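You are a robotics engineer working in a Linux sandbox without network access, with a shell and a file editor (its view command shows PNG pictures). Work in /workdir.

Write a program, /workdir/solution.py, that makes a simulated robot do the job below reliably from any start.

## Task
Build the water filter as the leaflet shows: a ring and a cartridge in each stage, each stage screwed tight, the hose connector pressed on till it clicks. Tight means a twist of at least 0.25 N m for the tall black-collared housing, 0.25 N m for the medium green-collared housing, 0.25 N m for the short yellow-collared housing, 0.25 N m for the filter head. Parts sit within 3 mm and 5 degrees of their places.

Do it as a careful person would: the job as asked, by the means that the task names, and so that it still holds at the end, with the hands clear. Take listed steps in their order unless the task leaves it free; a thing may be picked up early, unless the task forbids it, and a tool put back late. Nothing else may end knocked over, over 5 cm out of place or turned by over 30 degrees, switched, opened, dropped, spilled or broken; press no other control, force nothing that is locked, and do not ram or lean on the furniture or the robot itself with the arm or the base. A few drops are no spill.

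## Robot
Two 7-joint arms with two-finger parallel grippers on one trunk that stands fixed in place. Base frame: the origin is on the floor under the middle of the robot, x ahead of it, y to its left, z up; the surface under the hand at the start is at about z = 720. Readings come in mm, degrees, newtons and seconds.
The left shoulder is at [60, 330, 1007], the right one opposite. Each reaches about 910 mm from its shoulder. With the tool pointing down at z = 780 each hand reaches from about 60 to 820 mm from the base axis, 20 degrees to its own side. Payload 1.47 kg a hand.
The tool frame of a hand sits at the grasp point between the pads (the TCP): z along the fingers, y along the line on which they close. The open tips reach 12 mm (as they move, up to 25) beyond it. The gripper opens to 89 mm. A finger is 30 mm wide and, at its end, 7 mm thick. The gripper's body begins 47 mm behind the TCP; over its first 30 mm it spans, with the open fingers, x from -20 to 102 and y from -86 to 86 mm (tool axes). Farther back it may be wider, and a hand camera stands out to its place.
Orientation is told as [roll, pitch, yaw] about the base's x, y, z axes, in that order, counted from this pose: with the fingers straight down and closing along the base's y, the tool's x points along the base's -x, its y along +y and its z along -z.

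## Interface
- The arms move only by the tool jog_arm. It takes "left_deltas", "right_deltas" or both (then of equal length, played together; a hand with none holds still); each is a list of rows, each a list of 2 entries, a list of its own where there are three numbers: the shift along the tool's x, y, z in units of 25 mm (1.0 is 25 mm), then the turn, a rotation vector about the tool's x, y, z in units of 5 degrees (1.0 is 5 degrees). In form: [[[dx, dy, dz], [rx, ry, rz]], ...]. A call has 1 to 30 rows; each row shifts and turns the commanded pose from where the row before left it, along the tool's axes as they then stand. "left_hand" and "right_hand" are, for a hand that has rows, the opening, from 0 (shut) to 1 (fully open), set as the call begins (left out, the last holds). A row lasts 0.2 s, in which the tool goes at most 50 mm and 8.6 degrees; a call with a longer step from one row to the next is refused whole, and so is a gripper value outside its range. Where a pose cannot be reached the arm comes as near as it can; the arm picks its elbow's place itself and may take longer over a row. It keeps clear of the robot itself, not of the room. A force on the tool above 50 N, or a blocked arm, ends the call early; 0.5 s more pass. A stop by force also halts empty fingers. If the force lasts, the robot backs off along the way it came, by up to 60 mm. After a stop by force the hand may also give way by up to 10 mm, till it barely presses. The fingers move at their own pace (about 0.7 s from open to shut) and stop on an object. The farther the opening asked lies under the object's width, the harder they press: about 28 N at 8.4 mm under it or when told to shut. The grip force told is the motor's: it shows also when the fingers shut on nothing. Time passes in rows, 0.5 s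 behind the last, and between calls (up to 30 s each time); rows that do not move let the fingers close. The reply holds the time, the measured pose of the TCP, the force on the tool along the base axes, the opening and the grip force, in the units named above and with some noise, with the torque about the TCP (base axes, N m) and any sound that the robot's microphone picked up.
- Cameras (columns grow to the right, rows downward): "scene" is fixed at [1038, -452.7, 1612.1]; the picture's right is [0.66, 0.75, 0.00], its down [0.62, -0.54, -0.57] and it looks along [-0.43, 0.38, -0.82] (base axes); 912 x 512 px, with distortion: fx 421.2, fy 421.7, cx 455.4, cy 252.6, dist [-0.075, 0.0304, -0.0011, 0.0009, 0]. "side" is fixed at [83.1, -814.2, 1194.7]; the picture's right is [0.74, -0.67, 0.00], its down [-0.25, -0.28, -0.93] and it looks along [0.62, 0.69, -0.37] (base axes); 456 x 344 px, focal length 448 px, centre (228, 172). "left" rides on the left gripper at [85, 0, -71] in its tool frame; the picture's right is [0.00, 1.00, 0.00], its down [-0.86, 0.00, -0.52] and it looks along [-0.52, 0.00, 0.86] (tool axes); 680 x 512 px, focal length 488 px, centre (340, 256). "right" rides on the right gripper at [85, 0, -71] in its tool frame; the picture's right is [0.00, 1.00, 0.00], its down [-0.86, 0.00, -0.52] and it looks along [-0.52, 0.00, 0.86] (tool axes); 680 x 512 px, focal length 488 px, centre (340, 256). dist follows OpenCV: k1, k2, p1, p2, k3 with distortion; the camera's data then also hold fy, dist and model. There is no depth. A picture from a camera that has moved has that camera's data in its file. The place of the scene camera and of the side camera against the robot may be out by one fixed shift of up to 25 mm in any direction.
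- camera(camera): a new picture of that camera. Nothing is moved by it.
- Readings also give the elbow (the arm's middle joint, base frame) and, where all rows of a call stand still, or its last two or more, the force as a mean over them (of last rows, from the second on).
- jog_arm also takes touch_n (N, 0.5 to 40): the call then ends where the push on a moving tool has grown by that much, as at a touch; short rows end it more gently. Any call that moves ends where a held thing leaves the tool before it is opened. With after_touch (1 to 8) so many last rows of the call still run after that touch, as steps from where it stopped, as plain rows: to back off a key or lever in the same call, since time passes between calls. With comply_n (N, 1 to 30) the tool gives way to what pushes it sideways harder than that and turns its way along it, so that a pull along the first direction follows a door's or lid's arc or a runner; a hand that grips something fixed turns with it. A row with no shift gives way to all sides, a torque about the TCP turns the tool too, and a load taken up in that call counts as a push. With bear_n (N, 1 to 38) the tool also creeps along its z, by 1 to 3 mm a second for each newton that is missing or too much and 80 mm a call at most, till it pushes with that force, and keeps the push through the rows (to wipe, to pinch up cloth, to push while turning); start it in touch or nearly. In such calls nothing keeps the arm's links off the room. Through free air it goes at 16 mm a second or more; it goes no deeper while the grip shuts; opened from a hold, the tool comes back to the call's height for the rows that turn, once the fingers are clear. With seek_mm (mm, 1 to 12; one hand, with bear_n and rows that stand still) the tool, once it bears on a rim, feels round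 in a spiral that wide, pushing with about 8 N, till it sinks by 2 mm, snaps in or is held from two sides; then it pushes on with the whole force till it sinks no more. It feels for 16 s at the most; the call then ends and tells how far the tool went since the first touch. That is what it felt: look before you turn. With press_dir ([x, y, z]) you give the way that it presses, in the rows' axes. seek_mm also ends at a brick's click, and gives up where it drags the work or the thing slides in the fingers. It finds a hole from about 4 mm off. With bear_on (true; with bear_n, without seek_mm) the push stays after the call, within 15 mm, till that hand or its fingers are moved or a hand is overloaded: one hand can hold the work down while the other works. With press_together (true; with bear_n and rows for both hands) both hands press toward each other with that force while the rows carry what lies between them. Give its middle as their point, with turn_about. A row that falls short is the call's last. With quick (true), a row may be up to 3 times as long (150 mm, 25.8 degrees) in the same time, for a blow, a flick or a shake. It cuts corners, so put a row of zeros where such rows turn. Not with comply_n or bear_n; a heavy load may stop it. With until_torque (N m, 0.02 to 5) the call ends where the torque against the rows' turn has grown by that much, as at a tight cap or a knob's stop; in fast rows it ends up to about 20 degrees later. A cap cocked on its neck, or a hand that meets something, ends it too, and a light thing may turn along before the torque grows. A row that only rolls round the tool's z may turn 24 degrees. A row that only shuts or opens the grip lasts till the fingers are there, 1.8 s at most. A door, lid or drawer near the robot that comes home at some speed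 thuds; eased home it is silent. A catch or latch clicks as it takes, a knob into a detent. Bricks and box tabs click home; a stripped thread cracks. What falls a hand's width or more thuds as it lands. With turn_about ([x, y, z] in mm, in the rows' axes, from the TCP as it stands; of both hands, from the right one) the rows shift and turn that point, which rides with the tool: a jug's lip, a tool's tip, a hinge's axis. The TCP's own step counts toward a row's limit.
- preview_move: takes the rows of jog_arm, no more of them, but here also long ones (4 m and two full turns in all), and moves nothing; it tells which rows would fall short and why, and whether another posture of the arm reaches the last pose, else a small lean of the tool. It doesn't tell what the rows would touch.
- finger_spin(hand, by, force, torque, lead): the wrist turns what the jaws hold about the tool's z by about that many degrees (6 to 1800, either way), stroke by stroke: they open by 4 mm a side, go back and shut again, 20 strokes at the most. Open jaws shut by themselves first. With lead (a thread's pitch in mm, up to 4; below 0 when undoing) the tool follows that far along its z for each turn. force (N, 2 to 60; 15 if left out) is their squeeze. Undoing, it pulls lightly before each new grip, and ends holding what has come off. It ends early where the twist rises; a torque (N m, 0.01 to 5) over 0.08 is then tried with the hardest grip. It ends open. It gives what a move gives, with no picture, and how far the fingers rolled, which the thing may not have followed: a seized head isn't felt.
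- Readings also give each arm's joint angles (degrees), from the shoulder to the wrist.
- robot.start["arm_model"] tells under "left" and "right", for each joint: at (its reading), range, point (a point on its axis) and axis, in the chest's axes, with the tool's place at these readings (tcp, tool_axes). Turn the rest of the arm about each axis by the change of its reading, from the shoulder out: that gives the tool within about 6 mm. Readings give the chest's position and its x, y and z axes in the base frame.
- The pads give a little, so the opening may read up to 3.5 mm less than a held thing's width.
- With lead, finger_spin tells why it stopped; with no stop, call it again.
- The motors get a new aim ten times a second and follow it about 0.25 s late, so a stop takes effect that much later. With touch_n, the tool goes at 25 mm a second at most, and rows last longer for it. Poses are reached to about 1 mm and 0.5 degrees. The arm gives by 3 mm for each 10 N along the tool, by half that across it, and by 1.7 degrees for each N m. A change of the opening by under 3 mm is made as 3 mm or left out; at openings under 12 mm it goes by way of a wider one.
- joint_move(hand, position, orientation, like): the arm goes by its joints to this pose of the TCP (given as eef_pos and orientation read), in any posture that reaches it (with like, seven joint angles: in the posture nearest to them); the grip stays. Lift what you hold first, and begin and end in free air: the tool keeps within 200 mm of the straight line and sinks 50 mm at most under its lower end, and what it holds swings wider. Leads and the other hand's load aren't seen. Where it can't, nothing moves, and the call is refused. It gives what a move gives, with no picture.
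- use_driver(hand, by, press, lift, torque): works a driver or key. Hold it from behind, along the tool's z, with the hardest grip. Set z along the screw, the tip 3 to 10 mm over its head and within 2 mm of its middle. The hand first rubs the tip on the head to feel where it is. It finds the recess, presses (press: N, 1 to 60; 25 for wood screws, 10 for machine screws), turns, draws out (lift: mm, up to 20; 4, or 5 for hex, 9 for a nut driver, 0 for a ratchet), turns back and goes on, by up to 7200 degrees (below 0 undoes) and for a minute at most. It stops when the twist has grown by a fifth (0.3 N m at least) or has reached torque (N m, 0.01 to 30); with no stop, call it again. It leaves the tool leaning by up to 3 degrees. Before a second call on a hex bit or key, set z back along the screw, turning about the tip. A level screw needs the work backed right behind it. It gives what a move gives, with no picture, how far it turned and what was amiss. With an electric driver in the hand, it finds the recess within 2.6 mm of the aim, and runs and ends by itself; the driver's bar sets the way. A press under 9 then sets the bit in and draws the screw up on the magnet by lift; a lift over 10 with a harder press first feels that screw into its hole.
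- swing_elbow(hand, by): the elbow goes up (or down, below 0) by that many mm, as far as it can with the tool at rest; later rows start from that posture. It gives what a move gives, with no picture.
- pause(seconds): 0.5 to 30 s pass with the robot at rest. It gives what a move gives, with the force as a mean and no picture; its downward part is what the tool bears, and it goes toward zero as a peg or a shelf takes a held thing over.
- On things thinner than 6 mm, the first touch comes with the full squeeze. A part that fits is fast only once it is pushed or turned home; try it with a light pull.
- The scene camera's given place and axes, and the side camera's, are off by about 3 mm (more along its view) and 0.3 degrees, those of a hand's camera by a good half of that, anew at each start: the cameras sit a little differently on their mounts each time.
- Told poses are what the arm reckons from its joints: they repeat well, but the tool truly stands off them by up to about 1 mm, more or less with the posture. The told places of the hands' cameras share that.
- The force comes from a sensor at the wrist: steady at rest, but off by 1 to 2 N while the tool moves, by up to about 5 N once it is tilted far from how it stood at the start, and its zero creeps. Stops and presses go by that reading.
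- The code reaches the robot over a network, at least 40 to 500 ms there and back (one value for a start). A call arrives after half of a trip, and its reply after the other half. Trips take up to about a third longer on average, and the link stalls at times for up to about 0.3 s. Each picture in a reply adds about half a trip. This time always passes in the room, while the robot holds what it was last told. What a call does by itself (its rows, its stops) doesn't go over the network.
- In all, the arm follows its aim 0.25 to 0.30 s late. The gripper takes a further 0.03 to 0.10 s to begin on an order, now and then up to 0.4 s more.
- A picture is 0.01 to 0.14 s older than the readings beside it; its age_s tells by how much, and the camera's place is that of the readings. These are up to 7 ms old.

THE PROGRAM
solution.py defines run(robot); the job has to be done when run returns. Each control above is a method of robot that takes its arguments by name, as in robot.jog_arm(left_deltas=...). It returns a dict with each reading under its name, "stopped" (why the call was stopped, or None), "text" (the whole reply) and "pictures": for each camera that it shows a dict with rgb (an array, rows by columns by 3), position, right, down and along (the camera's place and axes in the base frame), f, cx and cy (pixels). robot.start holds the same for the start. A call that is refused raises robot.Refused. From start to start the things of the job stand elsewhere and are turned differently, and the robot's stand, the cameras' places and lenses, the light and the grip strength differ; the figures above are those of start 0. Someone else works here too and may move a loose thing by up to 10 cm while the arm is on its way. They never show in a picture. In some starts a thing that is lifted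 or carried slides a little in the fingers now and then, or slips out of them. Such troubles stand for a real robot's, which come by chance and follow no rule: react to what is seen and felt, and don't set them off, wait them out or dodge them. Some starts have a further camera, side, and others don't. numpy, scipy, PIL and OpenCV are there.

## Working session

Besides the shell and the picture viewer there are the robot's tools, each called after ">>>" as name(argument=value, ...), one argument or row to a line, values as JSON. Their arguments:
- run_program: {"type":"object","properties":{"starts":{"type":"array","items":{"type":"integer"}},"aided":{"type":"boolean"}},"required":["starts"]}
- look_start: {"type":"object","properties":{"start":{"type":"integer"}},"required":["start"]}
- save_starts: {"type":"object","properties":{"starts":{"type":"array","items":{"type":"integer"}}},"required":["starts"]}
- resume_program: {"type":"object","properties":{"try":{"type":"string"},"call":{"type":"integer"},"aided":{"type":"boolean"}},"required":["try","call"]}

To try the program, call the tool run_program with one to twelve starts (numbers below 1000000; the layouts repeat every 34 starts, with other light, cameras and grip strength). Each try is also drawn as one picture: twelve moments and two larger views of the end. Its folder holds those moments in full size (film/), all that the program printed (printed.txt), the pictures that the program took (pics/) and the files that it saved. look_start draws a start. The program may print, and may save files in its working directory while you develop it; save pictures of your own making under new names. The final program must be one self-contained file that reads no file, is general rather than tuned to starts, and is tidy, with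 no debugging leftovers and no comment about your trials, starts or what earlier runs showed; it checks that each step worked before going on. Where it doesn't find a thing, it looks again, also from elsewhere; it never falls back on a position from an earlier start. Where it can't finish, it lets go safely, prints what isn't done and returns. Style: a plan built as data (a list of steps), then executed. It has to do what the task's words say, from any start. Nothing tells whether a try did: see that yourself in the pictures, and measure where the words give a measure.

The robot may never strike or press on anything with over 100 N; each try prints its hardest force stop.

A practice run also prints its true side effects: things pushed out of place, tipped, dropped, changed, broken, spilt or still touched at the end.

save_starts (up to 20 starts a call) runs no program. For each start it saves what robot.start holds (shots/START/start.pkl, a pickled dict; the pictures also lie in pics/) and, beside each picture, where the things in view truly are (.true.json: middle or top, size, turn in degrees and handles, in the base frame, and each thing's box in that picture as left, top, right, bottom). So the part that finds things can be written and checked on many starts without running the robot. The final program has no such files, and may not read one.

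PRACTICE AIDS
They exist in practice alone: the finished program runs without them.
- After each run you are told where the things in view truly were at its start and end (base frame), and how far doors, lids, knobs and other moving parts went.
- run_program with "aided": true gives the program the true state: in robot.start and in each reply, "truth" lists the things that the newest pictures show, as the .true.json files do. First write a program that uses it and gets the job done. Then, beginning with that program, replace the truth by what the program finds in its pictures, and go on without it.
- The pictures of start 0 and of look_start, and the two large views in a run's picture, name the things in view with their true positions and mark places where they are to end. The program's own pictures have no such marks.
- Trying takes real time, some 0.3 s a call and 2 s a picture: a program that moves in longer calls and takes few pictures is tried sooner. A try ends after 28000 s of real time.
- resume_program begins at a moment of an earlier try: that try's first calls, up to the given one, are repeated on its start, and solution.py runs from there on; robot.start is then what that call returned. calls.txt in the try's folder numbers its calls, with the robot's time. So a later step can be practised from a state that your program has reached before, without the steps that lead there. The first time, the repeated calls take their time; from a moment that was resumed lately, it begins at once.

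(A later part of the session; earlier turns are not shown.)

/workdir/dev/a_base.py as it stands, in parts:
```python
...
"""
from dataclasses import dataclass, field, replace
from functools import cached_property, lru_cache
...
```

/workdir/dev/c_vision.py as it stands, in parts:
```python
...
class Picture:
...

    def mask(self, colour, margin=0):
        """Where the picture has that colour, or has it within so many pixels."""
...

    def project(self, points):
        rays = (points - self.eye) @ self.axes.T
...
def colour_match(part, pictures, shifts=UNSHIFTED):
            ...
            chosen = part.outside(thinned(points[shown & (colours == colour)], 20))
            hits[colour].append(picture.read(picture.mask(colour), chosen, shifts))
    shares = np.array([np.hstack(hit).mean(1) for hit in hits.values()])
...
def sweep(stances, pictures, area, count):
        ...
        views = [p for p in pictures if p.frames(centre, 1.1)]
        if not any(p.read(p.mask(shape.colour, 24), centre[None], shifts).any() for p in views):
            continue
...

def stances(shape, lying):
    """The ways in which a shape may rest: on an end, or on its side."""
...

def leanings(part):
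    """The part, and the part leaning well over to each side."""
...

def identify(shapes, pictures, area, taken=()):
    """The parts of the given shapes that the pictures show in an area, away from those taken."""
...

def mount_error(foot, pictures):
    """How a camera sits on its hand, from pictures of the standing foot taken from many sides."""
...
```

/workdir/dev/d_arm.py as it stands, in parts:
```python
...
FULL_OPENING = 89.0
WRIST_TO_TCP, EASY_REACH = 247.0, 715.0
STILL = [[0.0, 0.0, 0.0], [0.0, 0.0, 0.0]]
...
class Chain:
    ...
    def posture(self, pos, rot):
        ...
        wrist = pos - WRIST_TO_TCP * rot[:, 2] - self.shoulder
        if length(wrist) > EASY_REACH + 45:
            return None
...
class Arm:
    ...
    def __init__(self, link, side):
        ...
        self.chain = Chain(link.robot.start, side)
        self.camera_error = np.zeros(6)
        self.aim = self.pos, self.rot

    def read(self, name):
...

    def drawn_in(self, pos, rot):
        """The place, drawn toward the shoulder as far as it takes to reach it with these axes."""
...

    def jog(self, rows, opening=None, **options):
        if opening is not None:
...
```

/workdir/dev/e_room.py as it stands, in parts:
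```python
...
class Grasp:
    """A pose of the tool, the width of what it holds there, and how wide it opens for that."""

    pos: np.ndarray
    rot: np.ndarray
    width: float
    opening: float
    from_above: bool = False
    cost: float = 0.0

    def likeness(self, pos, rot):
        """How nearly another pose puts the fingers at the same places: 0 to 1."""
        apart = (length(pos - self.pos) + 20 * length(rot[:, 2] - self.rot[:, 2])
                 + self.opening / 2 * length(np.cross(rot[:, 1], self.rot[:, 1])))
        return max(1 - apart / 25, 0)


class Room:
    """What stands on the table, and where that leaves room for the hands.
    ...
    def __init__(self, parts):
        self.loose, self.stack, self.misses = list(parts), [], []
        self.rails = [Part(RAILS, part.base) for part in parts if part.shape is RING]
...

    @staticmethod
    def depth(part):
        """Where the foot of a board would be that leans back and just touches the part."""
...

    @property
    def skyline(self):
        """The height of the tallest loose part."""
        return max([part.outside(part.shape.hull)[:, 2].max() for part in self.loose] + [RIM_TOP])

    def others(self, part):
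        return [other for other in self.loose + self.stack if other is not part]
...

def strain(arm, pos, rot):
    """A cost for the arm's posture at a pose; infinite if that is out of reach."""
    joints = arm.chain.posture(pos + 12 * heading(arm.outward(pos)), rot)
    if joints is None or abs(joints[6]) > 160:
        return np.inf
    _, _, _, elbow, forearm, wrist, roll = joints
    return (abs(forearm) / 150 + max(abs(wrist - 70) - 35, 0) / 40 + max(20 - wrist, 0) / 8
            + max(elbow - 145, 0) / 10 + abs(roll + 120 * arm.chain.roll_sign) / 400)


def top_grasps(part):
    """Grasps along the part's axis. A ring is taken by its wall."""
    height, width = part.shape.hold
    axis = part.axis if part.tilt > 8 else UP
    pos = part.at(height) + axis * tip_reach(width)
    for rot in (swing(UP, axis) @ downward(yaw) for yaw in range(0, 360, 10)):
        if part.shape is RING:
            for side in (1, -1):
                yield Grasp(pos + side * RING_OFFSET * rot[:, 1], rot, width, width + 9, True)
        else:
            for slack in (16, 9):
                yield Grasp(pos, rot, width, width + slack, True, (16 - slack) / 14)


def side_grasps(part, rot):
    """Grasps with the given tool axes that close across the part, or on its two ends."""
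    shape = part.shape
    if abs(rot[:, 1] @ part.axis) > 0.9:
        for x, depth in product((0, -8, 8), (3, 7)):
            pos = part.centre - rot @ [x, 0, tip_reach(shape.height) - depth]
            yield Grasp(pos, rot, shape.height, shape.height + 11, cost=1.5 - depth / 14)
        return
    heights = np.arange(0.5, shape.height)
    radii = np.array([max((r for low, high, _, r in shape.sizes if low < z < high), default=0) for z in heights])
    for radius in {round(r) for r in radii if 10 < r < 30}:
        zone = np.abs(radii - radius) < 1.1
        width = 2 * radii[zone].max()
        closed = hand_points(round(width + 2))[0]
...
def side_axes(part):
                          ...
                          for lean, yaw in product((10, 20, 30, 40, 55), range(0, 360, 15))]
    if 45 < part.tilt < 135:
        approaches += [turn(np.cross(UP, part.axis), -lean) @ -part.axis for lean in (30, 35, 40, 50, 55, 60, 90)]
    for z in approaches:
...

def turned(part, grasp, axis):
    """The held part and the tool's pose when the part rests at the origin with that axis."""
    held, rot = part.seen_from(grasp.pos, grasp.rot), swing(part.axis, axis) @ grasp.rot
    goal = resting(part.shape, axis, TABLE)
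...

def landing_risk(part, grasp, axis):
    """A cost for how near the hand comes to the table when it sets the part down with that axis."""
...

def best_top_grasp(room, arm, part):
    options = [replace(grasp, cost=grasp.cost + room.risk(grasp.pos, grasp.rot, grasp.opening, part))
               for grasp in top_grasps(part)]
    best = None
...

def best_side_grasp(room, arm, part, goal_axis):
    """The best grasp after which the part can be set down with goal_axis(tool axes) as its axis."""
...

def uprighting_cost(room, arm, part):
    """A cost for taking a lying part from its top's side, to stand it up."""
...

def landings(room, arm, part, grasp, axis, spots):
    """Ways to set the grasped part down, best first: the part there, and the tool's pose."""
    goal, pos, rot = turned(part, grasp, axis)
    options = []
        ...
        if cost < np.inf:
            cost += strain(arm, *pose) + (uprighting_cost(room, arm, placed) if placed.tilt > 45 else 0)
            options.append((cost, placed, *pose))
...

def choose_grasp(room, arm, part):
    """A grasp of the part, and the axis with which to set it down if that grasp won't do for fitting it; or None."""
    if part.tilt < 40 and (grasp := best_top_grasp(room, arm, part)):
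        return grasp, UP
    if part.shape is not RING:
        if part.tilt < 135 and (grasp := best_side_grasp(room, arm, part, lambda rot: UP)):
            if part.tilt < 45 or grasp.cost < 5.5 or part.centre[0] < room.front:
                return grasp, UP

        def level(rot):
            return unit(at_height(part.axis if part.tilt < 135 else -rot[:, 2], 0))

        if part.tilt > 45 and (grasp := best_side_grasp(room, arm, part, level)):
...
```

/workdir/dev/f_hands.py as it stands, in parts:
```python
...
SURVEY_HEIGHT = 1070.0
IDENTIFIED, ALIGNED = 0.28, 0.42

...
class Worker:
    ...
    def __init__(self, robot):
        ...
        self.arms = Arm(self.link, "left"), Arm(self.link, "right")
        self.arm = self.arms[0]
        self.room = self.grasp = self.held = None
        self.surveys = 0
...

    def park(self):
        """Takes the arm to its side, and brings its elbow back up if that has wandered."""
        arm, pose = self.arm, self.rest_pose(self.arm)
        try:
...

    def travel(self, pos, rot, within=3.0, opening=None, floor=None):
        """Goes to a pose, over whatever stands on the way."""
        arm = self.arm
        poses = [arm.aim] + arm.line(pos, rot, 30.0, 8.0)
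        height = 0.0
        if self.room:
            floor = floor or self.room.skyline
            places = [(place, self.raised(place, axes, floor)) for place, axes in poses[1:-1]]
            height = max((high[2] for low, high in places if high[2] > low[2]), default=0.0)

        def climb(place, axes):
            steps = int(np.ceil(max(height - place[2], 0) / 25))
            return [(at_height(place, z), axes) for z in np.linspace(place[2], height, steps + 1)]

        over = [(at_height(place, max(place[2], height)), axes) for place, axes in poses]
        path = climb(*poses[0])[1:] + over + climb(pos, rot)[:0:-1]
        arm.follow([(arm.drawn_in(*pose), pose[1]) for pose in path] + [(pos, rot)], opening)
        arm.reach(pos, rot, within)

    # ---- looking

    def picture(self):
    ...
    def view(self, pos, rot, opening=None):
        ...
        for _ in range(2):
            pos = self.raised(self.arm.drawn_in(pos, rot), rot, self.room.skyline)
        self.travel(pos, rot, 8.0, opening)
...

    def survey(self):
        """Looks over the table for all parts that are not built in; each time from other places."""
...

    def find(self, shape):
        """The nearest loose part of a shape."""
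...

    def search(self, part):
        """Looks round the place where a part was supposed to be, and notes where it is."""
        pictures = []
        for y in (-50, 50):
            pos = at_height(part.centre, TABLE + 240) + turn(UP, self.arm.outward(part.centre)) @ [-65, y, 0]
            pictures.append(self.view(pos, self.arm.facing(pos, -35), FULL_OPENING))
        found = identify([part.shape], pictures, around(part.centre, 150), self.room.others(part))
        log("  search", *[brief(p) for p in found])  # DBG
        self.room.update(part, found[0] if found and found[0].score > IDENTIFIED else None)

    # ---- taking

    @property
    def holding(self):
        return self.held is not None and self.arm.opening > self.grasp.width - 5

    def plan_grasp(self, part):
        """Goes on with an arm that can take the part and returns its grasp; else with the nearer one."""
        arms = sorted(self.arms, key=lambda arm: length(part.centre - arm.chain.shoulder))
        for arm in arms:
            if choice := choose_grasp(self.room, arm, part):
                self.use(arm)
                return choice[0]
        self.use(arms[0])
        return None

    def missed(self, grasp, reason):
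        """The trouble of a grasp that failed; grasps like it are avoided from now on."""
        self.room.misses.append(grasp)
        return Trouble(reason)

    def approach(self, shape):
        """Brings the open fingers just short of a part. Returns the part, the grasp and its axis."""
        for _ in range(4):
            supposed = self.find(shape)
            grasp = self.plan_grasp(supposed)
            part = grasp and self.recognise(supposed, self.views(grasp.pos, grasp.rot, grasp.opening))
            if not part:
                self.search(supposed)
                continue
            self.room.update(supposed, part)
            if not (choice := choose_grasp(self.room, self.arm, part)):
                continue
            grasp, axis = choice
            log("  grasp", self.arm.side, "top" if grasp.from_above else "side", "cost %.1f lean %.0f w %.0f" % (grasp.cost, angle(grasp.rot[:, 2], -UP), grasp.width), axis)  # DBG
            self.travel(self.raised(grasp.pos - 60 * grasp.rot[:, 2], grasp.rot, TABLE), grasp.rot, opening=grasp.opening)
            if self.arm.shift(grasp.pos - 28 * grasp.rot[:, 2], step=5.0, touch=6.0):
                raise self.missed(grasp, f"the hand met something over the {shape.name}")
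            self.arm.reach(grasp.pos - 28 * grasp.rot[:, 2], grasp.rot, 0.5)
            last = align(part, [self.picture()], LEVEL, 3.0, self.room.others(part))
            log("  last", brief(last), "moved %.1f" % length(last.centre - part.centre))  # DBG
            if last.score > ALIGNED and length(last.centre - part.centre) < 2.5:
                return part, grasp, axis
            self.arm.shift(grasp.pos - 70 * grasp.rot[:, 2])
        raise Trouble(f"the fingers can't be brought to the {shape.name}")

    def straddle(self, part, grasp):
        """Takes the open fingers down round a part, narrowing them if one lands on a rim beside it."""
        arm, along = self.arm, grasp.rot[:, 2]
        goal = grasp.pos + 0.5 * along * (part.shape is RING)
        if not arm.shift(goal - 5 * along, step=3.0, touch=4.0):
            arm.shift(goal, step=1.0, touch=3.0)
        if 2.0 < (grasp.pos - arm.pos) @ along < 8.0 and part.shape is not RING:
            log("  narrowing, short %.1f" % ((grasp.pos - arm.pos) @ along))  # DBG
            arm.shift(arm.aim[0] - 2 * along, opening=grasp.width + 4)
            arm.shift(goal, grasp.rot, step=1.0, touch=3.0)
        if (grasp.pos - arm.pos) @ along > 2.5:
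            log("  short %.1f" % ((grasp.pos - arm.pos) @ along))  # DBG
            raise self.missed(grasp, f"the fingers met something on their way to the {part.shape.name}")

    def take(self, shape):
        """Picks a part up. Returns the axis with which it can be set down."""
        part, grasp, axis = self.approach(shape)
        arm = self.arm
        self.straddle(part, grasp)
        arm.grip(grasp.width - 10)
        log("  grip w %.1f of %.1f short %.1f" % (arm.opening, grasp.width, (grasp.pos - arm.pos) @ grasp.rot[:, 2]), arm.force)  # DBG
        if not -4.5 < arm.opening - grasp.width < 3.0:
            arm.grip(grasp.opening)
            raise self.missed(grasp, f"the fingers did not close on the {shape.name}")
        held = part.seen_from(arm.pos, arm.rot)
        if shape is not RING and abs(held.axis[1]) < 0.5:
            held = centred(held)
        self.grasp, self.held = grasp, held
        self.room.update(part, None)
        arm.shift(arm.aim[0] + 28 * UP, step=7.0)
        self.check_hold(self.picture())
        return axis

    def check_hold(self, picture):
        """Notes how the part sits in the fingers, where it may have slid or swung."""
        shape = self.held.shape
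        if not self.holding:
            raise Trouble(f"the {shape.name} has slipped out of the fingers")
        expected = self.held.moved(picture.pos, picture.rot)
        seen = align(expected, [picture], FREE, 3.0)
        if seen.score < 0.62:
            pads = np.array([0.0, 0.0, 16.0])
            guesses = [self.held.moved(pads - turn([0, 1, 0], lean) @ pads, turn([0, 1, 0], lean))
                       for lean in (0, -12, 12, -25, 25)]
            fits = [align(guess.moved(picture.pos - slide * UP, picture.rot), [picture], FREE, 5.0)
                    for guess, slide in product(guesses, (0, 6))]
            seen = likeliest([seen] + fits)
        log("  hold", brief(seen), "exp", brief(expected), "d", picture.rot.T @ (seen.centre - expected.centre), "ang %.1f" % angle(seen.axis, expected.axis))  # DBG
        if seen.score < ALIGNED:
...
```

```bash
cd /workdir; cp -r dev dev_019; cat > tmp/e.py <<'E'
exec(open('/workdir/tmp/ed.py').read())
# ---- vision
between('c_vision.py','    def mask(self, colour, margin=0):','    def project(','''    def mask(self, colour, lit, margin=0):
        """Where the picture has that colour, or has it within so many pixels.

        A side that is turned up to the light (lit) may be brighter.
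        """
        if (colour, lit, margin) not in self.masks:
            low, high = np.transpose(COLOURS[colour])
            mask = cv2.inRange(self.hsv, low, high * [1, 1, 1.7 if lit else 1]) // 255
            self.masks[colour, lit, margin] = cv2.dilate(mask, np.ones((2 * margin + 1,) * 2))
        return self.masks[colour, lit, margin]

''')
sub('c_vision.py','picture.read(picture.mask(colour), chosen, shifts)','picture.read(picture.mask(colour, part.lying), chosen, shifts)')
sub('c_vision.py','p.mask(shape.colour, 24)','p.mask(shape.colour, stances[0].lying, 24)')
sub('b_parts.py','''    @property
    def lowest(self):''','''    @property
    def lying(self):
        return 45 < self.tilt < 135

    @property
    def lowest(self):''')
between('c_vision.py','def stances(shape, lying):','def leanings(','''def resting_tilts(shape):
    """The tilts at which a shape may come to rest, other than upright."""
    if shape in CARTRIDGES:
        return (90,)
    return {FOOT: (), RING: (30, 55, 80), HEAD: (90, 132, 180)}.get(shape, (90, 180))


def stances(shape, toppled):
    """The ways in which a shape may rest, upright or toppled."""
    if not toppled:
        return [resting(shape, UP, TABLE + rise) for rise in {FOOT: [0], RING: [3, 10, 17]}.get(shape, [5])]
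    yaws = range(0, 180 if shape in CARTRIDGES else 360, 30 if shape is RING else 18)
    return [resting(shape, turn(heading(yaw), tilt) @ UP, TABLE + 5)
            for tilt in resting_tilts(shape) for yaw in (yaws if tilt < 180 else [0])]


def doubted(part, mirages):
    """The part, scored lower if it leans oddly, or if it was looked for there and was not there."""
    odd = min(abs(part.tilt - tilt) for tilt in (0, *resting_tilts(part.shape))) > 15
    misses = sum(other.shape is part.shape and length(other.centre - part.centre) < 25 for other in mirages)
    return replace(part, score=part.score * 0.75 ** odd * 0.7 ** misses)


''')
between('c_vision.py','def identify(','def mount_error(','''def identify(shapes, pictures, area, taken=(), mirages=()):
    """The parts of the given shapes that the pictures show in an area, away from those taken."""
    guesses, found = [], []
    for toppled in (False, True):
        sure = [part.shape for part in found if part.score > 0.5]
        for shape in dict.fromkeys(shapes):
            kin = next((family for family in (HOUSINGS, CARTRIDGES) if shape in family), [shape])
            if any(sure.count(other) < shapes.count(other) for other in kin) and stances(shape, toppled):
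                count = 6 + 2 * shapes.count(shape) + sum(other.shape is shape for other in taken)
                fits = [fit(guess, pictures, FREE, 6.0)
                        for guess in sweep(stances(shape, toppled), pictures, area, count)]
                fits = [part for part in fits if all(other.gap(part.centre[None]) > 6 * (other.shape is not FOOT)
                                                     for other in taken)]
                fits.sort(key=lambda part: -part.score)
                fits += [likeliest(fit(guess, pictures) for guess in leanings(part))
                         for part in fits[:2] if part.tilt > 5]
                guesses += [doubted(part, mirages) for part in fits]
        found = assign(shapes, [part for part in guesses if part.score > 0.22 and -14 < part.lowest - TABLE < 28])
    return found


''')
# ---- arms
sub('d_arm.py','WRIST_TO_TCP, EASY_REACH = 247.0, 715.0','WRIST_TO_TCP, NEAR_REACH, FAR_REACH = 247.0, 305.0, 715.0')
sub('d_arm.py','if length(wrist) > EASY_REACH + 45:','if not NEAR_REACH + 20 < length(wrist) < FAR_REACH + 45:')
between('d_arm.py','    def drawn_in(','    def jog(','''    def within_reach(self, pos, rot):
        """The place, moved toward the shoulder or away from it till it is reached with these axes."""
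        wrist = pos - WRIST_TO_TCP * rot[:, 2] - self.chain.shoulder
        limits = np.sqrt(np.maximum(np.square([NEAR_REACH, FAR_REACH]) - wrist[2] ** 2, 0))
        out = length(wrist[:2])
        return pos + (np.clip(out, *limits) - out) * heading(bearing(wrist))

''')
sub('d_arm.py','''        self.camera_error = np.zeros(6)
''','''        self.camera_error = np.zeros(6)
        self.rest = np.array([370.0, 400.0 * self.sign, 1020.0])
''')
# ---- room
sub('e_room.py','''    """A pose of the tool, the width of what it holds there, and how wide it opens for that."""
''','''    """A pose of the tool, the width of what it holds there, and how wide it opens for that.

    A part held from above can be fitted. Else it is stood up first, or laid where that can be done.
    """
''')
sub('e_room.py','''    cost: float = 0.0

    def likeness''','''    cost: float = 0.0
    lays: bool = False

    def landing_axis(self, part):
        """The axis with which the part is set down."""
        if not self.lays:
            return UP
        return unit(at_height(part.axis if part.tilt < 135 else -self.rot[:, 2], 0))

    def likeness''')
sub('e_room.py','self.loose, self.stack, self.misses = list(parts), [], []','self.loose, self.stack, self.misses, self.mirages = list(parts), [], [], []')
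between('e_room.py','def strain(','def side_grasps(','''def strain(arm, pos, rot):
    """A cost for the arm's posture at a pose; infinite out of reach, or close to the resting arm."""
    apart = length((pos - WRIST_TO_TCP * rot[:, 2] - arm.rest * [1, -1, 1])[:2])
    joints = arm.chain.posture(pos + 12 * heading(arm.outward(pos)), rot)
    if joints is None or abs(joints[6]) > 160 or apart < 220:
        return np.inf
    _, _, _, elbow, forearm, wrist, roll = joints
    return (abs(forearm) / 150 + max(abs(wrist - 70) - 35, 0) / 40 + max(20 - wrist, 0) / 8
            + max(elbow - 145, 0) / 10 + abs(roll + 120 * arm.chain.roll_sign) / 400 + max(300 - apart, 0) / 50)


def top_grasps(part):
    """Grasps along the part's axis."""
    height, width = part.shape.hold
    axis = part.axis if part.tilt > 8 else UP
    pos = part.at(height) + axis * tip_reach(width)
    for yaw, slack in product(range(0, 360, 10) if part.tilt < 40 else (), (16, 9)):
        yield Grasp(pos, swing(UP, axis) @ downward(yaw), width, width + slack, True, (16 - slack) / 14)


def wall_grasps(ring):
    """Grasps of a ring's wall. A leaning one is taken where it is highest, or with the hand leaning too."""
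    width, leaning = RING.hold[1], ring.tilt > 4
    axis = ring.axis * np.sign(ring.axis[2]) if leaning else UP
    tilt, downhill = angle(axis, UP), heading(bearing(axis))
    leans = [0] * (tilt < 30) + [min(tilt, 50)] * leaning
    for lean, yaw, side in product(leans, range(0, 360, 10), (1, -1)):
        rot = turn(np.cross(UP, downhill), lean) @ downward(yaw)
        outward = unit(side * rot[:, 1] - side * (rot[:, 1] @ axis) * axis)
        depth = 2 + 10 * abs(rot[:, 0] @ axis)
        pos = ring.centre + RING_OFFSET * outward + (depth - tip_reach(width)) * rot[:, 2]
        cost = 1.5 if lean else 3 * leaning * (1 + outward @ downhill)
        if cost < 2:
            yield Grasp(pos, rot, width, width + 9, True, cost)


''')
between('e_room.py','def landing_risk(','def best_top_grasp(','''def landing_risk(part, grasp):
    """A cost for how near the hand comes to the table when it sets the part down."""
    _, pos, rot = turned(part, grasp)
    fingers, rest = ((points @ rot[2]).min() + pos[2] - TABLE for points in hand_points(round(grasp.opening)))
    if fingers < 1.5 or rest < 8:
        return np.inf
    return max(18 - rest, 0) / 8 + (part.shape in CARTRIDGES and fingers < SOCKET + 2)


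''')
between('e_room.py','def turned(','    held, rot = part.seen_from','''def turned(part, grasp):
    """The held part and the tool's pose when the part is set down at the origin."""
    axis = grasp.landing_axis(part)
''')
sub('e_room.py','''               for grasp in top_grasps(part)]''','''               for grasp in (wall_grasps if part.shape is RING else top_grasps)(part)]''')
between('e_room.py','def best_side_grasp(','def uprighting_cost(','''def best_side_grasp(room, arm, part, lays):
    """The best grasp after which the part can be stood up, or laid down."""
    best, limit = None, 12.0
    options = [(angle(rot[:, 2], -UP) / 25 + length(rotvec(arm.rot.T @ rot)) / 300, rot) for rot in side_axes(part)]
    for cost, rot in sorted(options, key=lambda option: option[0]):
        landing = turned(part, Grasp(part.centre, rot, 0, 0, lays=lays))[2]
        if cost > limit or angle(landing[:, 2], -UP) > 62:
            continue
        cost += strain(arm, part.centre - 25 * rot[:, 2], rot)
        for grasp in side_grasps(part, rot) if cost < limit else ():
            grasp = replace(grasp, lays=lays)
            total = cost + grasp.cost + landing_risk(part, grasp)
            if total < limit:
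                total += room.risk(grasp.pos, rot, grasp.opening, part)
            if total < limit:
                best, limit = replace(grasp, cost=total), total
    return best


''')
sub('e_room.py','def landings(room, arm, part, grasp, axis, spots):','def landings(room, arm, part, grasp, spots):')
sub('e_room.py','goal, pos, rot = turned(part, grasp, axis)','goal, pos, rot = turned(part, grasp)')
sub('e_room.py','(uprighting_cost(room, arm, placed) if placed.tilt > 45 else 0)','(uprighting_cost(room, arm, placed) if grasp.lays else 0)')
sub('e_room.py','    if 45 < part.tilt < 135:\n        approaches','    if part.lying:\n        approaches')
between('e_room.py','def choose_grasp(',None,'''def choose_grasp(room, arm, part):
    """The grasp that leads soonest to having the part in the hand from above, or None."""
    grasp = best_top_grasp(room, arm, part)
    if grasp or part.shape is RING:
        return grasp
    grasp = best_side_grasp(room, arm, part, False) if part.tilt < 135 else None
    if part.tilt < 45 or grasp and (grasp.cost < 5.5 or part.centre[0] < room.front):
        return grasp
    return best_side_grasp(room, arm, part, True) or grasp


''')
# ---- hands
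between('f_hands.py','    @staticmethod\n    def rest_pose','    def park(','')
sub('f_hands.py','arm, pose = self.arm, self.rest_pose(self.arm)','arm = self.arm\n        pose = arm.rest, arm.facing(arm.rest)')
sub('g_plan.py','arm.repose(*self.rest_pose(arm))','arm.repose(arm.rest, arm.facing(arm.rest))')
between('f_hands.py','    def travel(','    # ---- looking\n','''    def travel(self, pos, rot, within=3.0, opening=None, floor=None):
        """Goes to a pose, rising over whatever stands on the way and no higher."""
        arm = self.arm
        poses = [arm.aim] + [(arm.within_reach(*pose), pose[1]) for pose in arm.line(pos, rot, 30.0, 8.0)]
        heights, rows = np.array([place[2] for place, _ in poses]), np.arange(len(poses))
        for row in rows[1:-1] if self.room else ():
            clear = self.raised(*poses[row], floor or self.room.skyline)[2]
            if clear > poses[row][0][2]:
                heights = np.maximum(heights, clear - 20 * np.maximum(abs(rows - row) - 2, 0))

        def climb(place, axes, height):
            steps = int(np.ceil((height - place[2]) / 25))
            return [(at_height(place, z), axes) for z in np.linspace(place[2], height, max(steps, 0) + 1)]

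        over = [(at_height(place, height), axes) for (place, axes), height in zip(poses, heights)]
        path = climb(*poses[0], heights[0])[1:] + over[1:] + climb(pos, rot, heights[-1])[:0:-1]
        arm.follow([(arm.within_reach(*pose), pose[1]) for pose in path] + [(pos, rot)], opening)
        arm.reach(pos, rot, within)

''')
sub('f_hands.py','self.arm.drawn_in(pos, rot)','self.arm.within_reach(pos, rot)')
between('f_hands.py','    def survey(','    def find(','''    def survey(self, pictures=()):
        """Looks over the table for all parts that are not built in; each time from other places."""
        rows = ((500.0, 340.0), (590.0, 400.0))[self.surveys % 2] if self.surveys else (540.0,)
        pictures, shapes, room = list(pictures), list(KIT), self.room
        for arm in sorted(self.arms, key=lambda arm: arm is not self.arm):
            self.use(arm)
            for x, y in product(rows, (0.0, 150.0, 300.0)):
                pos = np.array([x, 30 + arm.sign * (70 + y), SURVEY_HEIGHT])
                self.travel(pos, arm.facing(pos, 20 * arm.sign), 8.0, FULL_OPENING)
                pictures.append(self.picture())
        self.surveys += 1
        if room:
            checked = [fit(part, pictures, FREE, 3.0) for part in room.loose]
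            room.loose = [part for part in checked if doubted(part, room.mirages).score > CONFIRMED]
            known = room.stack + room.loose
            for part in known:
                if part.shape in shapes:
                    shapes.remove(part.shape)
            parts = identify(shapes, pictures, WHOLE_TABLE, known, room.mirages)
            for part in parts:
                room.update(None, part)
        else:
            parts = identify(shapes, pictures, PARTS_AREA)
            if len(parts) <= len(shapes) / 2:
                raise Trouble("the parts are not to be seen")
            self.room = Room(parts)
        log("survey", len(parts), "of", len(shapes), *[brief(p) for p in parts if room or p.score < 0.5 or p.tilt > 10 or off(p) > 5])  # DBG

''')
sub('f_hands.py','IDENTIFIED, ALIGNED = 0.28, 0.42','CONFIRMED, ALIGNED = 0.4, 0.42')
sub('g_plan.py','if seen.score < 0.75 * IDENTIFIED:','if seen.score < CONFIRMED / 2:')
between('f_hands.py','    def search(','    # ---- taking','''    def search(self, part):
        """Looks round the place where a part was supposed to be, then over the whole table."""
        room, pictures = self.room, []
        for y in (-50, 50):
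            pos = at_height(part.centre, TABLE + 240) + turn(UP, self.arm.outward(part.centre)) @ [-65, y, 0]
            pictures.append(self.view(pos, self.arm.facing(pos, -35), FULL_OPENING))
        found = identify([part.shape], pictures, around(part.centre, 240), room.others(part), room.mirages)
        log("  search", *[brief(p) for p in found])  # DBG
        if found and found[0].score > CONFIRMED:
            room.update(part, found[0])
        else:
            room.update(part, None)
            self.survey(pictures)

''')
between('f_hands.py','    def plan_grasp(','    def straddle(','''    def plan_grasp(self, part):
        """Goes on with an arm that can take the part and returns its grasp; else with the nearer one."""
        arms = sorted(self.arms, key=lambda arm: length(part.centre - arm.chain.shoulder))
        for arm in arms:
            if grasp := choose_grasp(self.room, arm, part):
                self.use(arm)
                return grasp
        self.use(arms[0])
        return None

    @contextmanager
    def trying(self, grasp):
        """If what follows goes wrong, poses like that of this grasp are avoided from then on."""
        try:
            yield
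        except Trouble:
            self.room.misses.append(grasp)
            raise

    def locate(self, shape):
        """Finds a part and looks at it from near by. Returns it and the way to take it, or None for that."""
        supposed = self.find(shape)
        if grasp := self.plan_grasp(supposed):
            with self.trying(grasp):
                part = self.recognise(supposed, self.views(grasp.pos, grasp.rot, grasp.opening))
            if part:
                self.room.update(supposed, part)
                return part, choose_grasp(self.room, self.arm, part)
            self.room.mirages.append(supposed)
        self.search(supposed)
        return supposed, None

    def approach(self, part, grasp):
        """Brings the open fingers just short of a part. Returns whether it is still there."""
        arm, along = self.arm, grasp.rot[:, 2]
        log("  grasp", self.arm.side, "top" if grasp.from_above else "side", "cost %.1f lean %.0f w %.0f" % (grasp.cost, angle(grasp.rot[:, 2], -UP), grasp.width), "lays" * grasp.lays)  # DBG
        self.travel(self.raised(grasp.pos - 60 * along, grasp.rot, TABLE), grasp.rot, opening=grasp.opening)
        if arm.shift(grasp.pos - 28 * along, step=5.0, touch=6.0):
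            raise Trouble(f"the hand met something over the {part.shape.name}")
        arm.reach(grasp.pos - 28 * along, grasp.rot, 0.5)
        last = align(part, [self.picture()], LEVEL, 3.0, self.room.others(part))
        log("  last", brief(last), "moved %.1f" % length(last.centre - part.centre))  # DBG
        if last.score > ALIGNED and length(last.centre - part.centre) < 2.5:
            return True
        arm.shift(grasp.pos - 70 * along)
        return False

''')
between('f_hands.py','    def straddle(','    def check_hold(','''    def straddle(self, part, grasp):
        """Takes the open fingers down round a part, narrowing them if one lands on a rim beside it."""
        arm, along = self.arm, grasp.rot[:, 2]
        goal = grasp.pos + (2.0 if 4 < part.tilt else 0.5) * along * (part.shape is RING)
        if not arm.shift(goal - 5 * along, step=3.0, touch=4.0):
            arm.shift(goal, step=1.0, touch=3.0)
        if 2.0 < (grasp.pos - arm.pos) @ along < 8.0 and part.shape is not RING:
            log("  narrowing, short %.1f" % ((grasp.pos - arm.pos) @ along))  # DBG
            arm.shift(arm.aim[0] - 2 * along, opening=grasp.width + 4)
            arm.shift(goal, grasp.rot, step=1.0, touch=3.0)
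        if (grasp.pos - arm.pos) @ along > 2.5:
            log("  short %.1f" % ((grasp.pos - arm.pos) @ along))  # DBG
            raise Trouble(f"the fingers met something on their way to the {part.shape.name}")

    def pinch(self, part, grasp):
        """Closes the fingers on a part."""
        arm = self.arm
        arm.grip(grasp.width - 10)
        log("  grip w %.1f of %.1f short %.1f" % (arm.opening, grasp.width, (grasp.pos - arm.pos) @ grasp.rot[:, 2]), arm.force)  # DBG
        if not -4.5 < arm.opening - grasp.width < 3.0:
            arm.grip(grasp.opening)
            raise Trouble(f"the fingers did not close on the {part.shape.name}")
        held = part.seen_from(arm.pos, arm.rot)
        if part.shape is not RING and abs(held.axis[1]) < 0.5:
            held = centred(held)
        self.grasp, self.held = grasp, held
        self.room.update(part, None)

    def take(self, shape):
        """Picks a part up."""
        for _ in range(4):
            part, grasp = self.locate(shape)
            with self.trying(grasp):
                if grasp and self.approach(part, grasp):
                    self.straddle(part, grasp)
                    self.pinch(part, grasp)
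                    break
        else:
            raise Trouble(f"the fingers can't be brought to the {shape.name}")
        self.arm.shift(self.arm.aim[0] + 28 * UP, step=7.0)
        self.check_hold(self.picture())

''')
sub('a_base.py','from dataclasses import','from contextlib import contextmanager\nfrom dataclasses import')
sub('f_hands.py','''                       for lean in (0, -12, 12, -25, 25)]
''','''                       for lean in (0, -12, 12, -25, 25)]
            if shape is RING:
                squared = swing(self.held.axis, np.sign(self.held.axis[2]) * UP)
                guesses.append(self.held.moved(pads - squared @ pads, squared))
''')
sub('f_hands.py','pads = np.array([0.0, 0.0, 16.0])','pads = UP * (tip_reach(self.grasp.width) - 2 if shape is RING else 16)')
between('f_hands.py','        for _ in range(5):\n            if self.holding and','    # ---- leaving','''        for _ in range(10):
            if not self.holding:
                self.take(shape)
            elif self.grasp.from_above:
                return
            else:
                self.set_down()
        raise Trouble(f"the {shape.name} could not be stood up")

''')
sub('f_hands.py','''        if goal.shape is not RING:
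            rot = swing(rot @ self.held.axis, goal.axis) @ rot
        return goal.base - rot @ self.held.base, rot
''','''        axis = rot @ self.held.axis
        if goal.shape is not RING or angle(axis, goal.axis) > 6:
            rot = swing(axis, goal.axis) @ rot
        return goal.base - rot @ self.held.base, rot
''')
between('f_hands.py','    def set_down(',None,'''    def set_down(self, spots=None):
        """Sets the held part down on the table, on one of the spots or in front."""
        arm, room = self.arm, self.room
        part = self.held.moved(arm.pos, arm.rot)
        grasp = replace(self.grasp, pos=arm.pos, rot=arm.rot)
        options = landings(room, arm, part, grasp, spots or room.spots(arm, part.centre)[:24])
        if not options:
            raise Trouble(f"there is no place to set the {part.shape.name} down")
        goal, pos, rot = next((option for option in options[:30] if
                               arm.can_follow(arm.line(option[1] + 70 * UP, option[2], 40.0, 12.0))), options[0])
        log("  set down at", goal.centre, goal.axis, "lean %.0f" % angle(rot[:, 2], -UP))  # DBG
        with self.trying(replace(grasp, pos=pos, rot=rot)):
            self.travel(pos + 26 * UP, rot, floor=RIM_TOP if part.shape is FOOT else None)
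            self.check_hold(self.picture())
            self.lower(goal, rot, 14.0)
            if self.height_over(goal) > 6:
                raise Trouble(f"something is in the way of the {part.shape.name}")
        return self.let_go()


''')
sub('g_plan.py','foot = self.set_down(UP, [spot])','foot = self.set_down([spot])')
sub('g_plan.py','self.set_down(UP)','self.set_down()')
E
python3 tmp/e.py && grep -n "drawn_in\|IDENTIFIED\|rest_pose\|missed\|EASY" dev/[a-g]_*.py dev/z_*.py; python3 build.py
```

```text
1891 lines
```

```bash
cd /workdir; export OMP_NUM_THREADS=1 OPENBLAS_NUM_THREADS=1; cat > tmp/e.py <<'E'
exec(open('/workdir/tmp/ed.py').read())
sub('f_hands.py','''            for part in parts:
                room.update(None, part)
''','''            room.loose += parts
''')
sub('f_hands.py','''        if part.shape is not RING and abs(held.axis[1]) < 0.5:
            held = centred(held)
''','''        if part.shape is RING and held.axis[2] > 0:
            held = replace(held, base=held.top, axis=-held.axis)
        elif part.shape is not RING and abs(held.axis[1]) < 0.5:
            held = centred(held)
''')
sub('f_hands.py','squared = swing(self.held.axis, np.sign(self.held.axis[2]) * UP)','squared = swing(self.held.axis, -UP)')
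sub('c_vision.py','yaws = range(0, 180 if shape in CARTRIDGES else 360, 30 if shape is RING else 18)','yaws = range(180 if shape in CARTRIDGES else 0, 360, 30 if shape is RING else 18)')
E
python3 tmp/e.py; cat > tmp/fs3.py <<'E'
exec(open('tmp/fs.py').read().split("if __name__")[0])
for r in sys.argv[1:]:
    D=rundata('runs/'+r)
    for n,shape,Q in events(r):
        T=[t for q in Q for t in q.truth if NM.get(t['name']) is shape]
        c=Q[1].pos.copy(); cand=[p for p in Q[1].loose if p.shape is shape]
        old=min(cand,key=lambda p:length((p.centre-c)[:2])) if cand else None
        taken=[p for p in Q[1].loose+Q[1].stack if p is not old]
        t0=time.process_time(); F=identify([shape],Q,around(old.centre if old else c,240),taken); t=time.process_time()-t0
        T=[t for t in T if all(length(np.array(t['centre'])-o.centre)>8 or o.shape is not shape for o in taken)]
        e=min([(length(F[0].centre-t['centre']),t['tilt']) for t in T],default=(-1,0)) if F else None
        print(r[9:],n,shape.name[:4],'truth' if T else 'none ',('s%.2f t%.0f err %.0f T%.0f'%(F[0].score,F[0].tilt,*e) if F else '-'),'%.0fs'%t,flush=True)
E
(python3 tmp/fs3.py 019_start1 019_start3 019_start5 019_start6 019_start7 019_start11 > /tmp/o1 2>&1 &  python3 tmp/fs3.py 019_start12 019_start14 019_start15 019_start16 019_start21 019_start22 > /tmp/o2 2>&1; wait); cat /tmp/o1 /tmp/o2
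```

```text
1 169 tall truth s0.81 t92 err 2 T91 4s
1 352 ring truth s1.12 t11 err 1 T10 0s
1 402 zeol truth s0.57 t89 err 2 T90 2s
1 750 ring truth s0.83 t15 err 1 T15 0s
1 967 conn truth s0.61 t0 err 3 T0 0s
3 114 carb truth s0.83 t87 err 2 T90 1s
3 132 carb truth s0.90 t88 err 1 T90 2s
3 229 tall truth s0.77 t90 err 1 T91 4s
3 388 ring truth s0.87 t0 err 1 T0 0s
3 467 medi truth s0.72 t91 err 1 T90 2s
3 658 felt truth s0.26 t122 err 331 T90 1s
3 697 felt truth s0.28 t118 err 341 T90 1s
5 284 zeol truth s0.69 t93 err 2 T89 2s
5 502 felt truth s0.93 t1 err 1 T180 0s
5 672 mesh truth s0.53 t22 err 3 T16 0s
5 802 conn truth s0.65 t90 err 1 T90 1s
6 115 carb truth s0.67 t90 err 1 T90 2s
6 192 tall truth s0.55 t90 err 3 T90 4s
6 383 zeol truth s0.97 t1 err 1 T0 0s
6 407 zeol truth s0.69 t92 err 1 T90 2s
6 428 zeol truth s0.40 t93 err 1 T90 2s
6 719 ring truth s1.13 t11 err 1 T11 0s
7 89 ring truth s0.87 t0 err 1 T0 0s
7 307 zeol truth s0.90 t2 err 1 T0 0s
7 477 felt truth s0.77 t1 err 1 T180 0s
7 671 mesh truth s0.30 t93 err 116 T90 2s
7 708 mesh truth s0.41 t94 err 2 T90 2s
7 842 head truth - 0s
7 878 head truth s0.95 t133 err 0 T132 3s
11 89 ring truth s1.14 t0 err 1 T0 0s
11 328 ring truth s0.81 t0 err 1 T0 0s
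11 380 zeol truth s0.39 t91 err 1 T90 2s
11 631 felt truth s0.55 t91 err 1 T90 1s
11 802 ring truth s0.99 t15 err 0 T14 0s
12 40 foot truth s0.96 t1 err 5 T0 1s
12 60 foot truth s0.96 t1 err 4 T0 1s
12 302 ring truth s1.06 t11 err 1 T10 0s
12 514 felt truth s0.65 t80 err 2 T90 1s
12 734 ring truth s1.00 t23 err 0 T22 0s
12 838 head truth - 1s
14 281 ring none  s0.89 t0 err -1 T0 0s
14 604 ring truth s1.11 t1 err 1 T0 0s
15 38 foot truth s0.72 t0 err 3 T0 1s
15 109 ring truth s0.99 t1 err 1 T0 0s
15 213 tall truth s0.71 t90 err 2 T91 4s
15 550 felt truth s0.77 t2 err 2 T180 0s
15 601 shor truth s0.49 t104 err 9 T117 1s
15 789 ring none  s0.73 t0 err -1 T0 0s
16 90 ring truth s0.43 t59 err 211 T53 1s
16 416 ring truth s0.85 t1 err 1 T0 0s
16 440 ring truth s0.93 t0 err 1 T180 0s
16 514 shor truth s0.93 t1 err 2 T0 0s
21 185 tall truth s0.70 t90 err 1 T90 4s
21 409 medi truth s0.38 t1 err 1 T0 2s
21 549 felt truth s0.29 t117 err 255 T90 1s
21 557 felt truth s0.58 t94 err 3 T90 1s
22 87 ring truth s0.72 t12 err 2 T12 1s
22 438 felt truth s0.60 t93 err 4 T90 1s
22 447 felt truth s0.65 t81 err 3 T90 1s
22 543 shor none  - 2s
```

```bash
cd /workdir; export OMP_NUM_THREADS=1 OPENBLAS_NUM_THREADS=1; cat > tmp/v1.py <<'E'
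exec(open('tmp/fs.py').read().split("if __name__")[0])
ims=[]
for r,nn in (('019_start16',90),('019_start14',281),('019_start7',842)):
    for n,shape,Q in events(r):
        if n!=nn: continue
        c=Q[1].pos.copy(); cand=[p for p in Q[1].loose if p.shape is shape]
        old=min(cand,key=lambda p:length((p.centre-c)[:2])) if cand else None
        taken=[p for p in Q[1].loose+Q[1].stack if p is not old]
        F=identify([shape],Q,around(old.centre if old else c,240),taken)
        print(r,old.centre,[ (f.centre,f.score) for f in F],[(t['centre'],t['tilt']) for t in Q[1].truth if NM.get(t['name']) is shape])
        ims+=[draw(q,F,0.8) for q in Q]
cv2.imwrite('tmp/o.png',np.vstack([np.hstack(ims[i:i+2]) for i in (0,2,4)]))
E
python3 tmp/v1.py; sed -n '/^  8[0-9] /,/^ 12[0-9] /p' runs/019_start16/printed.txt | cut -c1-200 | head -20
```

```text
019_start16 [448.85  -3.85 802.74] [(array([ 513.03, -198.76,  738.3 ]), 0.4327189207077027)] [([446.0, 0.0, 756.0], 53), ([567.0, -287.0, 739.0], 0), ([646.0, -210.0, 739.0], 0), ([645.0, -288.0, 739.0], 0)]
019_start14 [498.41  39.43 859.15] [(array([532.91,   7.44, 721.65]), 0.8850782791773478)] []
019_start7 [467.07  50.   984.63] [] [([353.0, -254.0, 740.0], 132)]
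  80  175   hold ring [ 568 -207  766] t1 s0.71 err[-0.7  0.6  0.3] T0 exp ring [ 568 -209  766] t0 s0.91 err[-1.  -0.6  0.4] T0 d [-0.1  1.2  0.2] ang 0.8
  82  179   DROP ring [448.  -4. 803.] tower [408.  10. 785.]
lay ring: test drop
  90  191   search
  90  191 STEP lay ring
  94  199   seen ring [ 567 -287  739] t1 s0.90 err[-0.2  0.3 -0.1] T0 0.81 0.80 moved 4.9
  94  199   grasp right top cost 0.9 lean 0 w 11 [0. 0. 1.]
  99  206   last ring [ 567 -287  739] t1 s0.76 err[-0.5  0.2 -0.1] T0 moved 0.3
 102  213   grip w 9.9 of 10.8 short 0.1 [ 0.  -0.2 -0.2]
 104  214   hold ring [ 566 -285  767] t1 s0.74 err[-0.5  0.3 -0.3] T0 exp ring [ 567 -286  767] t1 s0.90 err[ 0.4 -1.  -0.1] T0 d [1.3 0.9 0.2] ang 0.6
 106  219   hold ring [447   0 804] t1 s0.79 err[-0.4 -0.1 -0.3] T0 exp ring [447   0 804] t1 s0.74 err[-0.5 -0.1 -0.1] T0 d [-0.   0.   0.2] ang 0.4
 106  219   track 0.80 [-0.4 -0.1] foot [408  10 752] t0 s0.00 err[-0.3  0.3  0.5] T0
 111  228   lower [ 0.1 -0.5  0.5] F [-0.2  0.  -0.2]
 117  236   seen ring [408  10 776] t9 s0.94 err[ 0.1  0.  -0.6] T8 0.79 0.82 moved 2.5
 117  236   track 0.80 [0.5 0.1] foot [408  10 752] t0 s0.00 err[0.2 0.4 0.5] T0
 117  236   seat off [-0.2 -0.3  2.4]
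 125  254   seen ring [408  11 773] t0 s0.87 err[-0.  -0.4 -0.5] T0 0.68 0.82 moved 0.6
```

View /workdir/tmp/o.png

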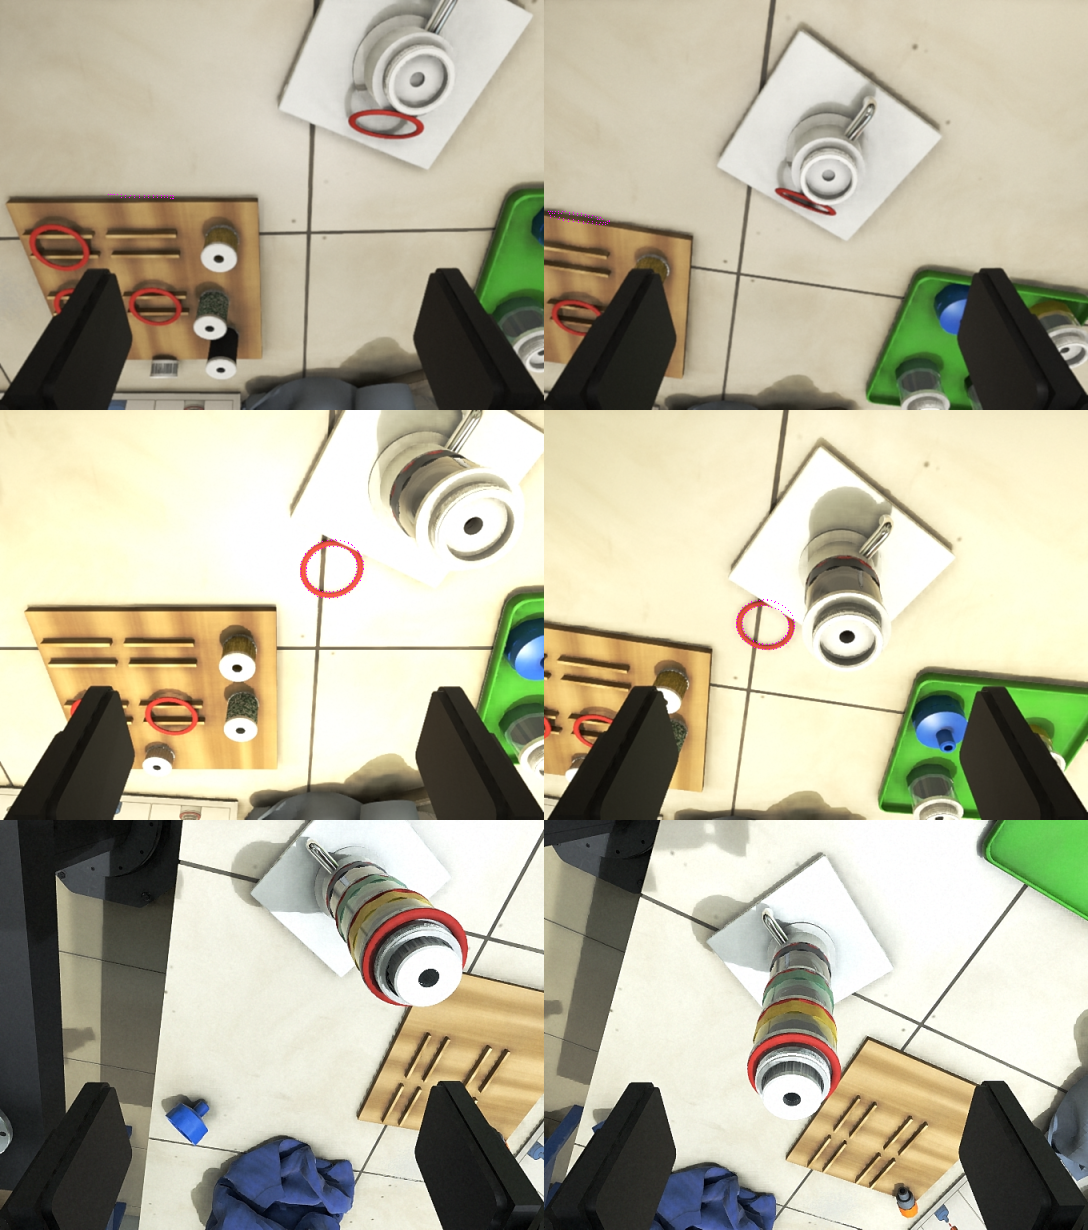

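```bash
cd /workdir; export OMP_NUM_THREADS=1 OPENBLAS_NUM_THREADS=1; cat > tmp/e.py <<'E'
exec(open('/workdir/tmp/ed.py').read())
between('c_vision.py','def resting_tilts(','def doubted(','''def resting_tilts(shape):
    """The tilts at which a toppled shape comes to rest by itself."""
    if shape in CARTRIDGES:
        return (90,)
    return {FOOT: (), RING: (), HEAD: (90, 132, 180)}.get(shape, (90, 180))


def stances(shape, toppled):
    """The ways in which a shape may rest: upright, or toppled. A ring may lean on something."""
    rises = {FOOT: [0], RING: [3, 10, 17]}.get(shape, [5])
    axes = [UP]
    if toppled and shape is RING:
        axes = [turn(heading(yaw), tilt) @ UP for tilt, yaw in product((30, 55, 80), range(0, 360, 30))]
    elif toppled:
        yaws = range(180 if shape in CARTRIDGES else 0, 360, 18)
        axes = [turn(heading(yaw), tilt) @ UP for tilt in resting_tilts(shape)
                for yaw in (yaws if tilt < 180 else [0])]
    return [resting(shape, axis, TABLE + rise) for axis, rise in product(axes, rises)]


''')
sub('f_hands.py','around(part.centre, 240)','WHOLE_TABLE')
E
python3 tmp/e.py; sed -i 's/around(old.centre if old else c,240)/WHOLE_TABLE/' tmp/fs3.py
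(python3 tmp/fs3.py 019_start1 019_start3 019_start5 019_start6 019_start7 019_start11 > /tmp/o3 2>&1 &  python3 tmp/fs3.py 019_start12 019_start14 019_start15 019_start16 019_start21 019_start22 > /tmp/o4 2>&1; wait); cat /tmp/o3 /tmp/o4 | awk '{print}' | paste - - | column -t -s$'\t'
```

```text
bash: column: command not found
```

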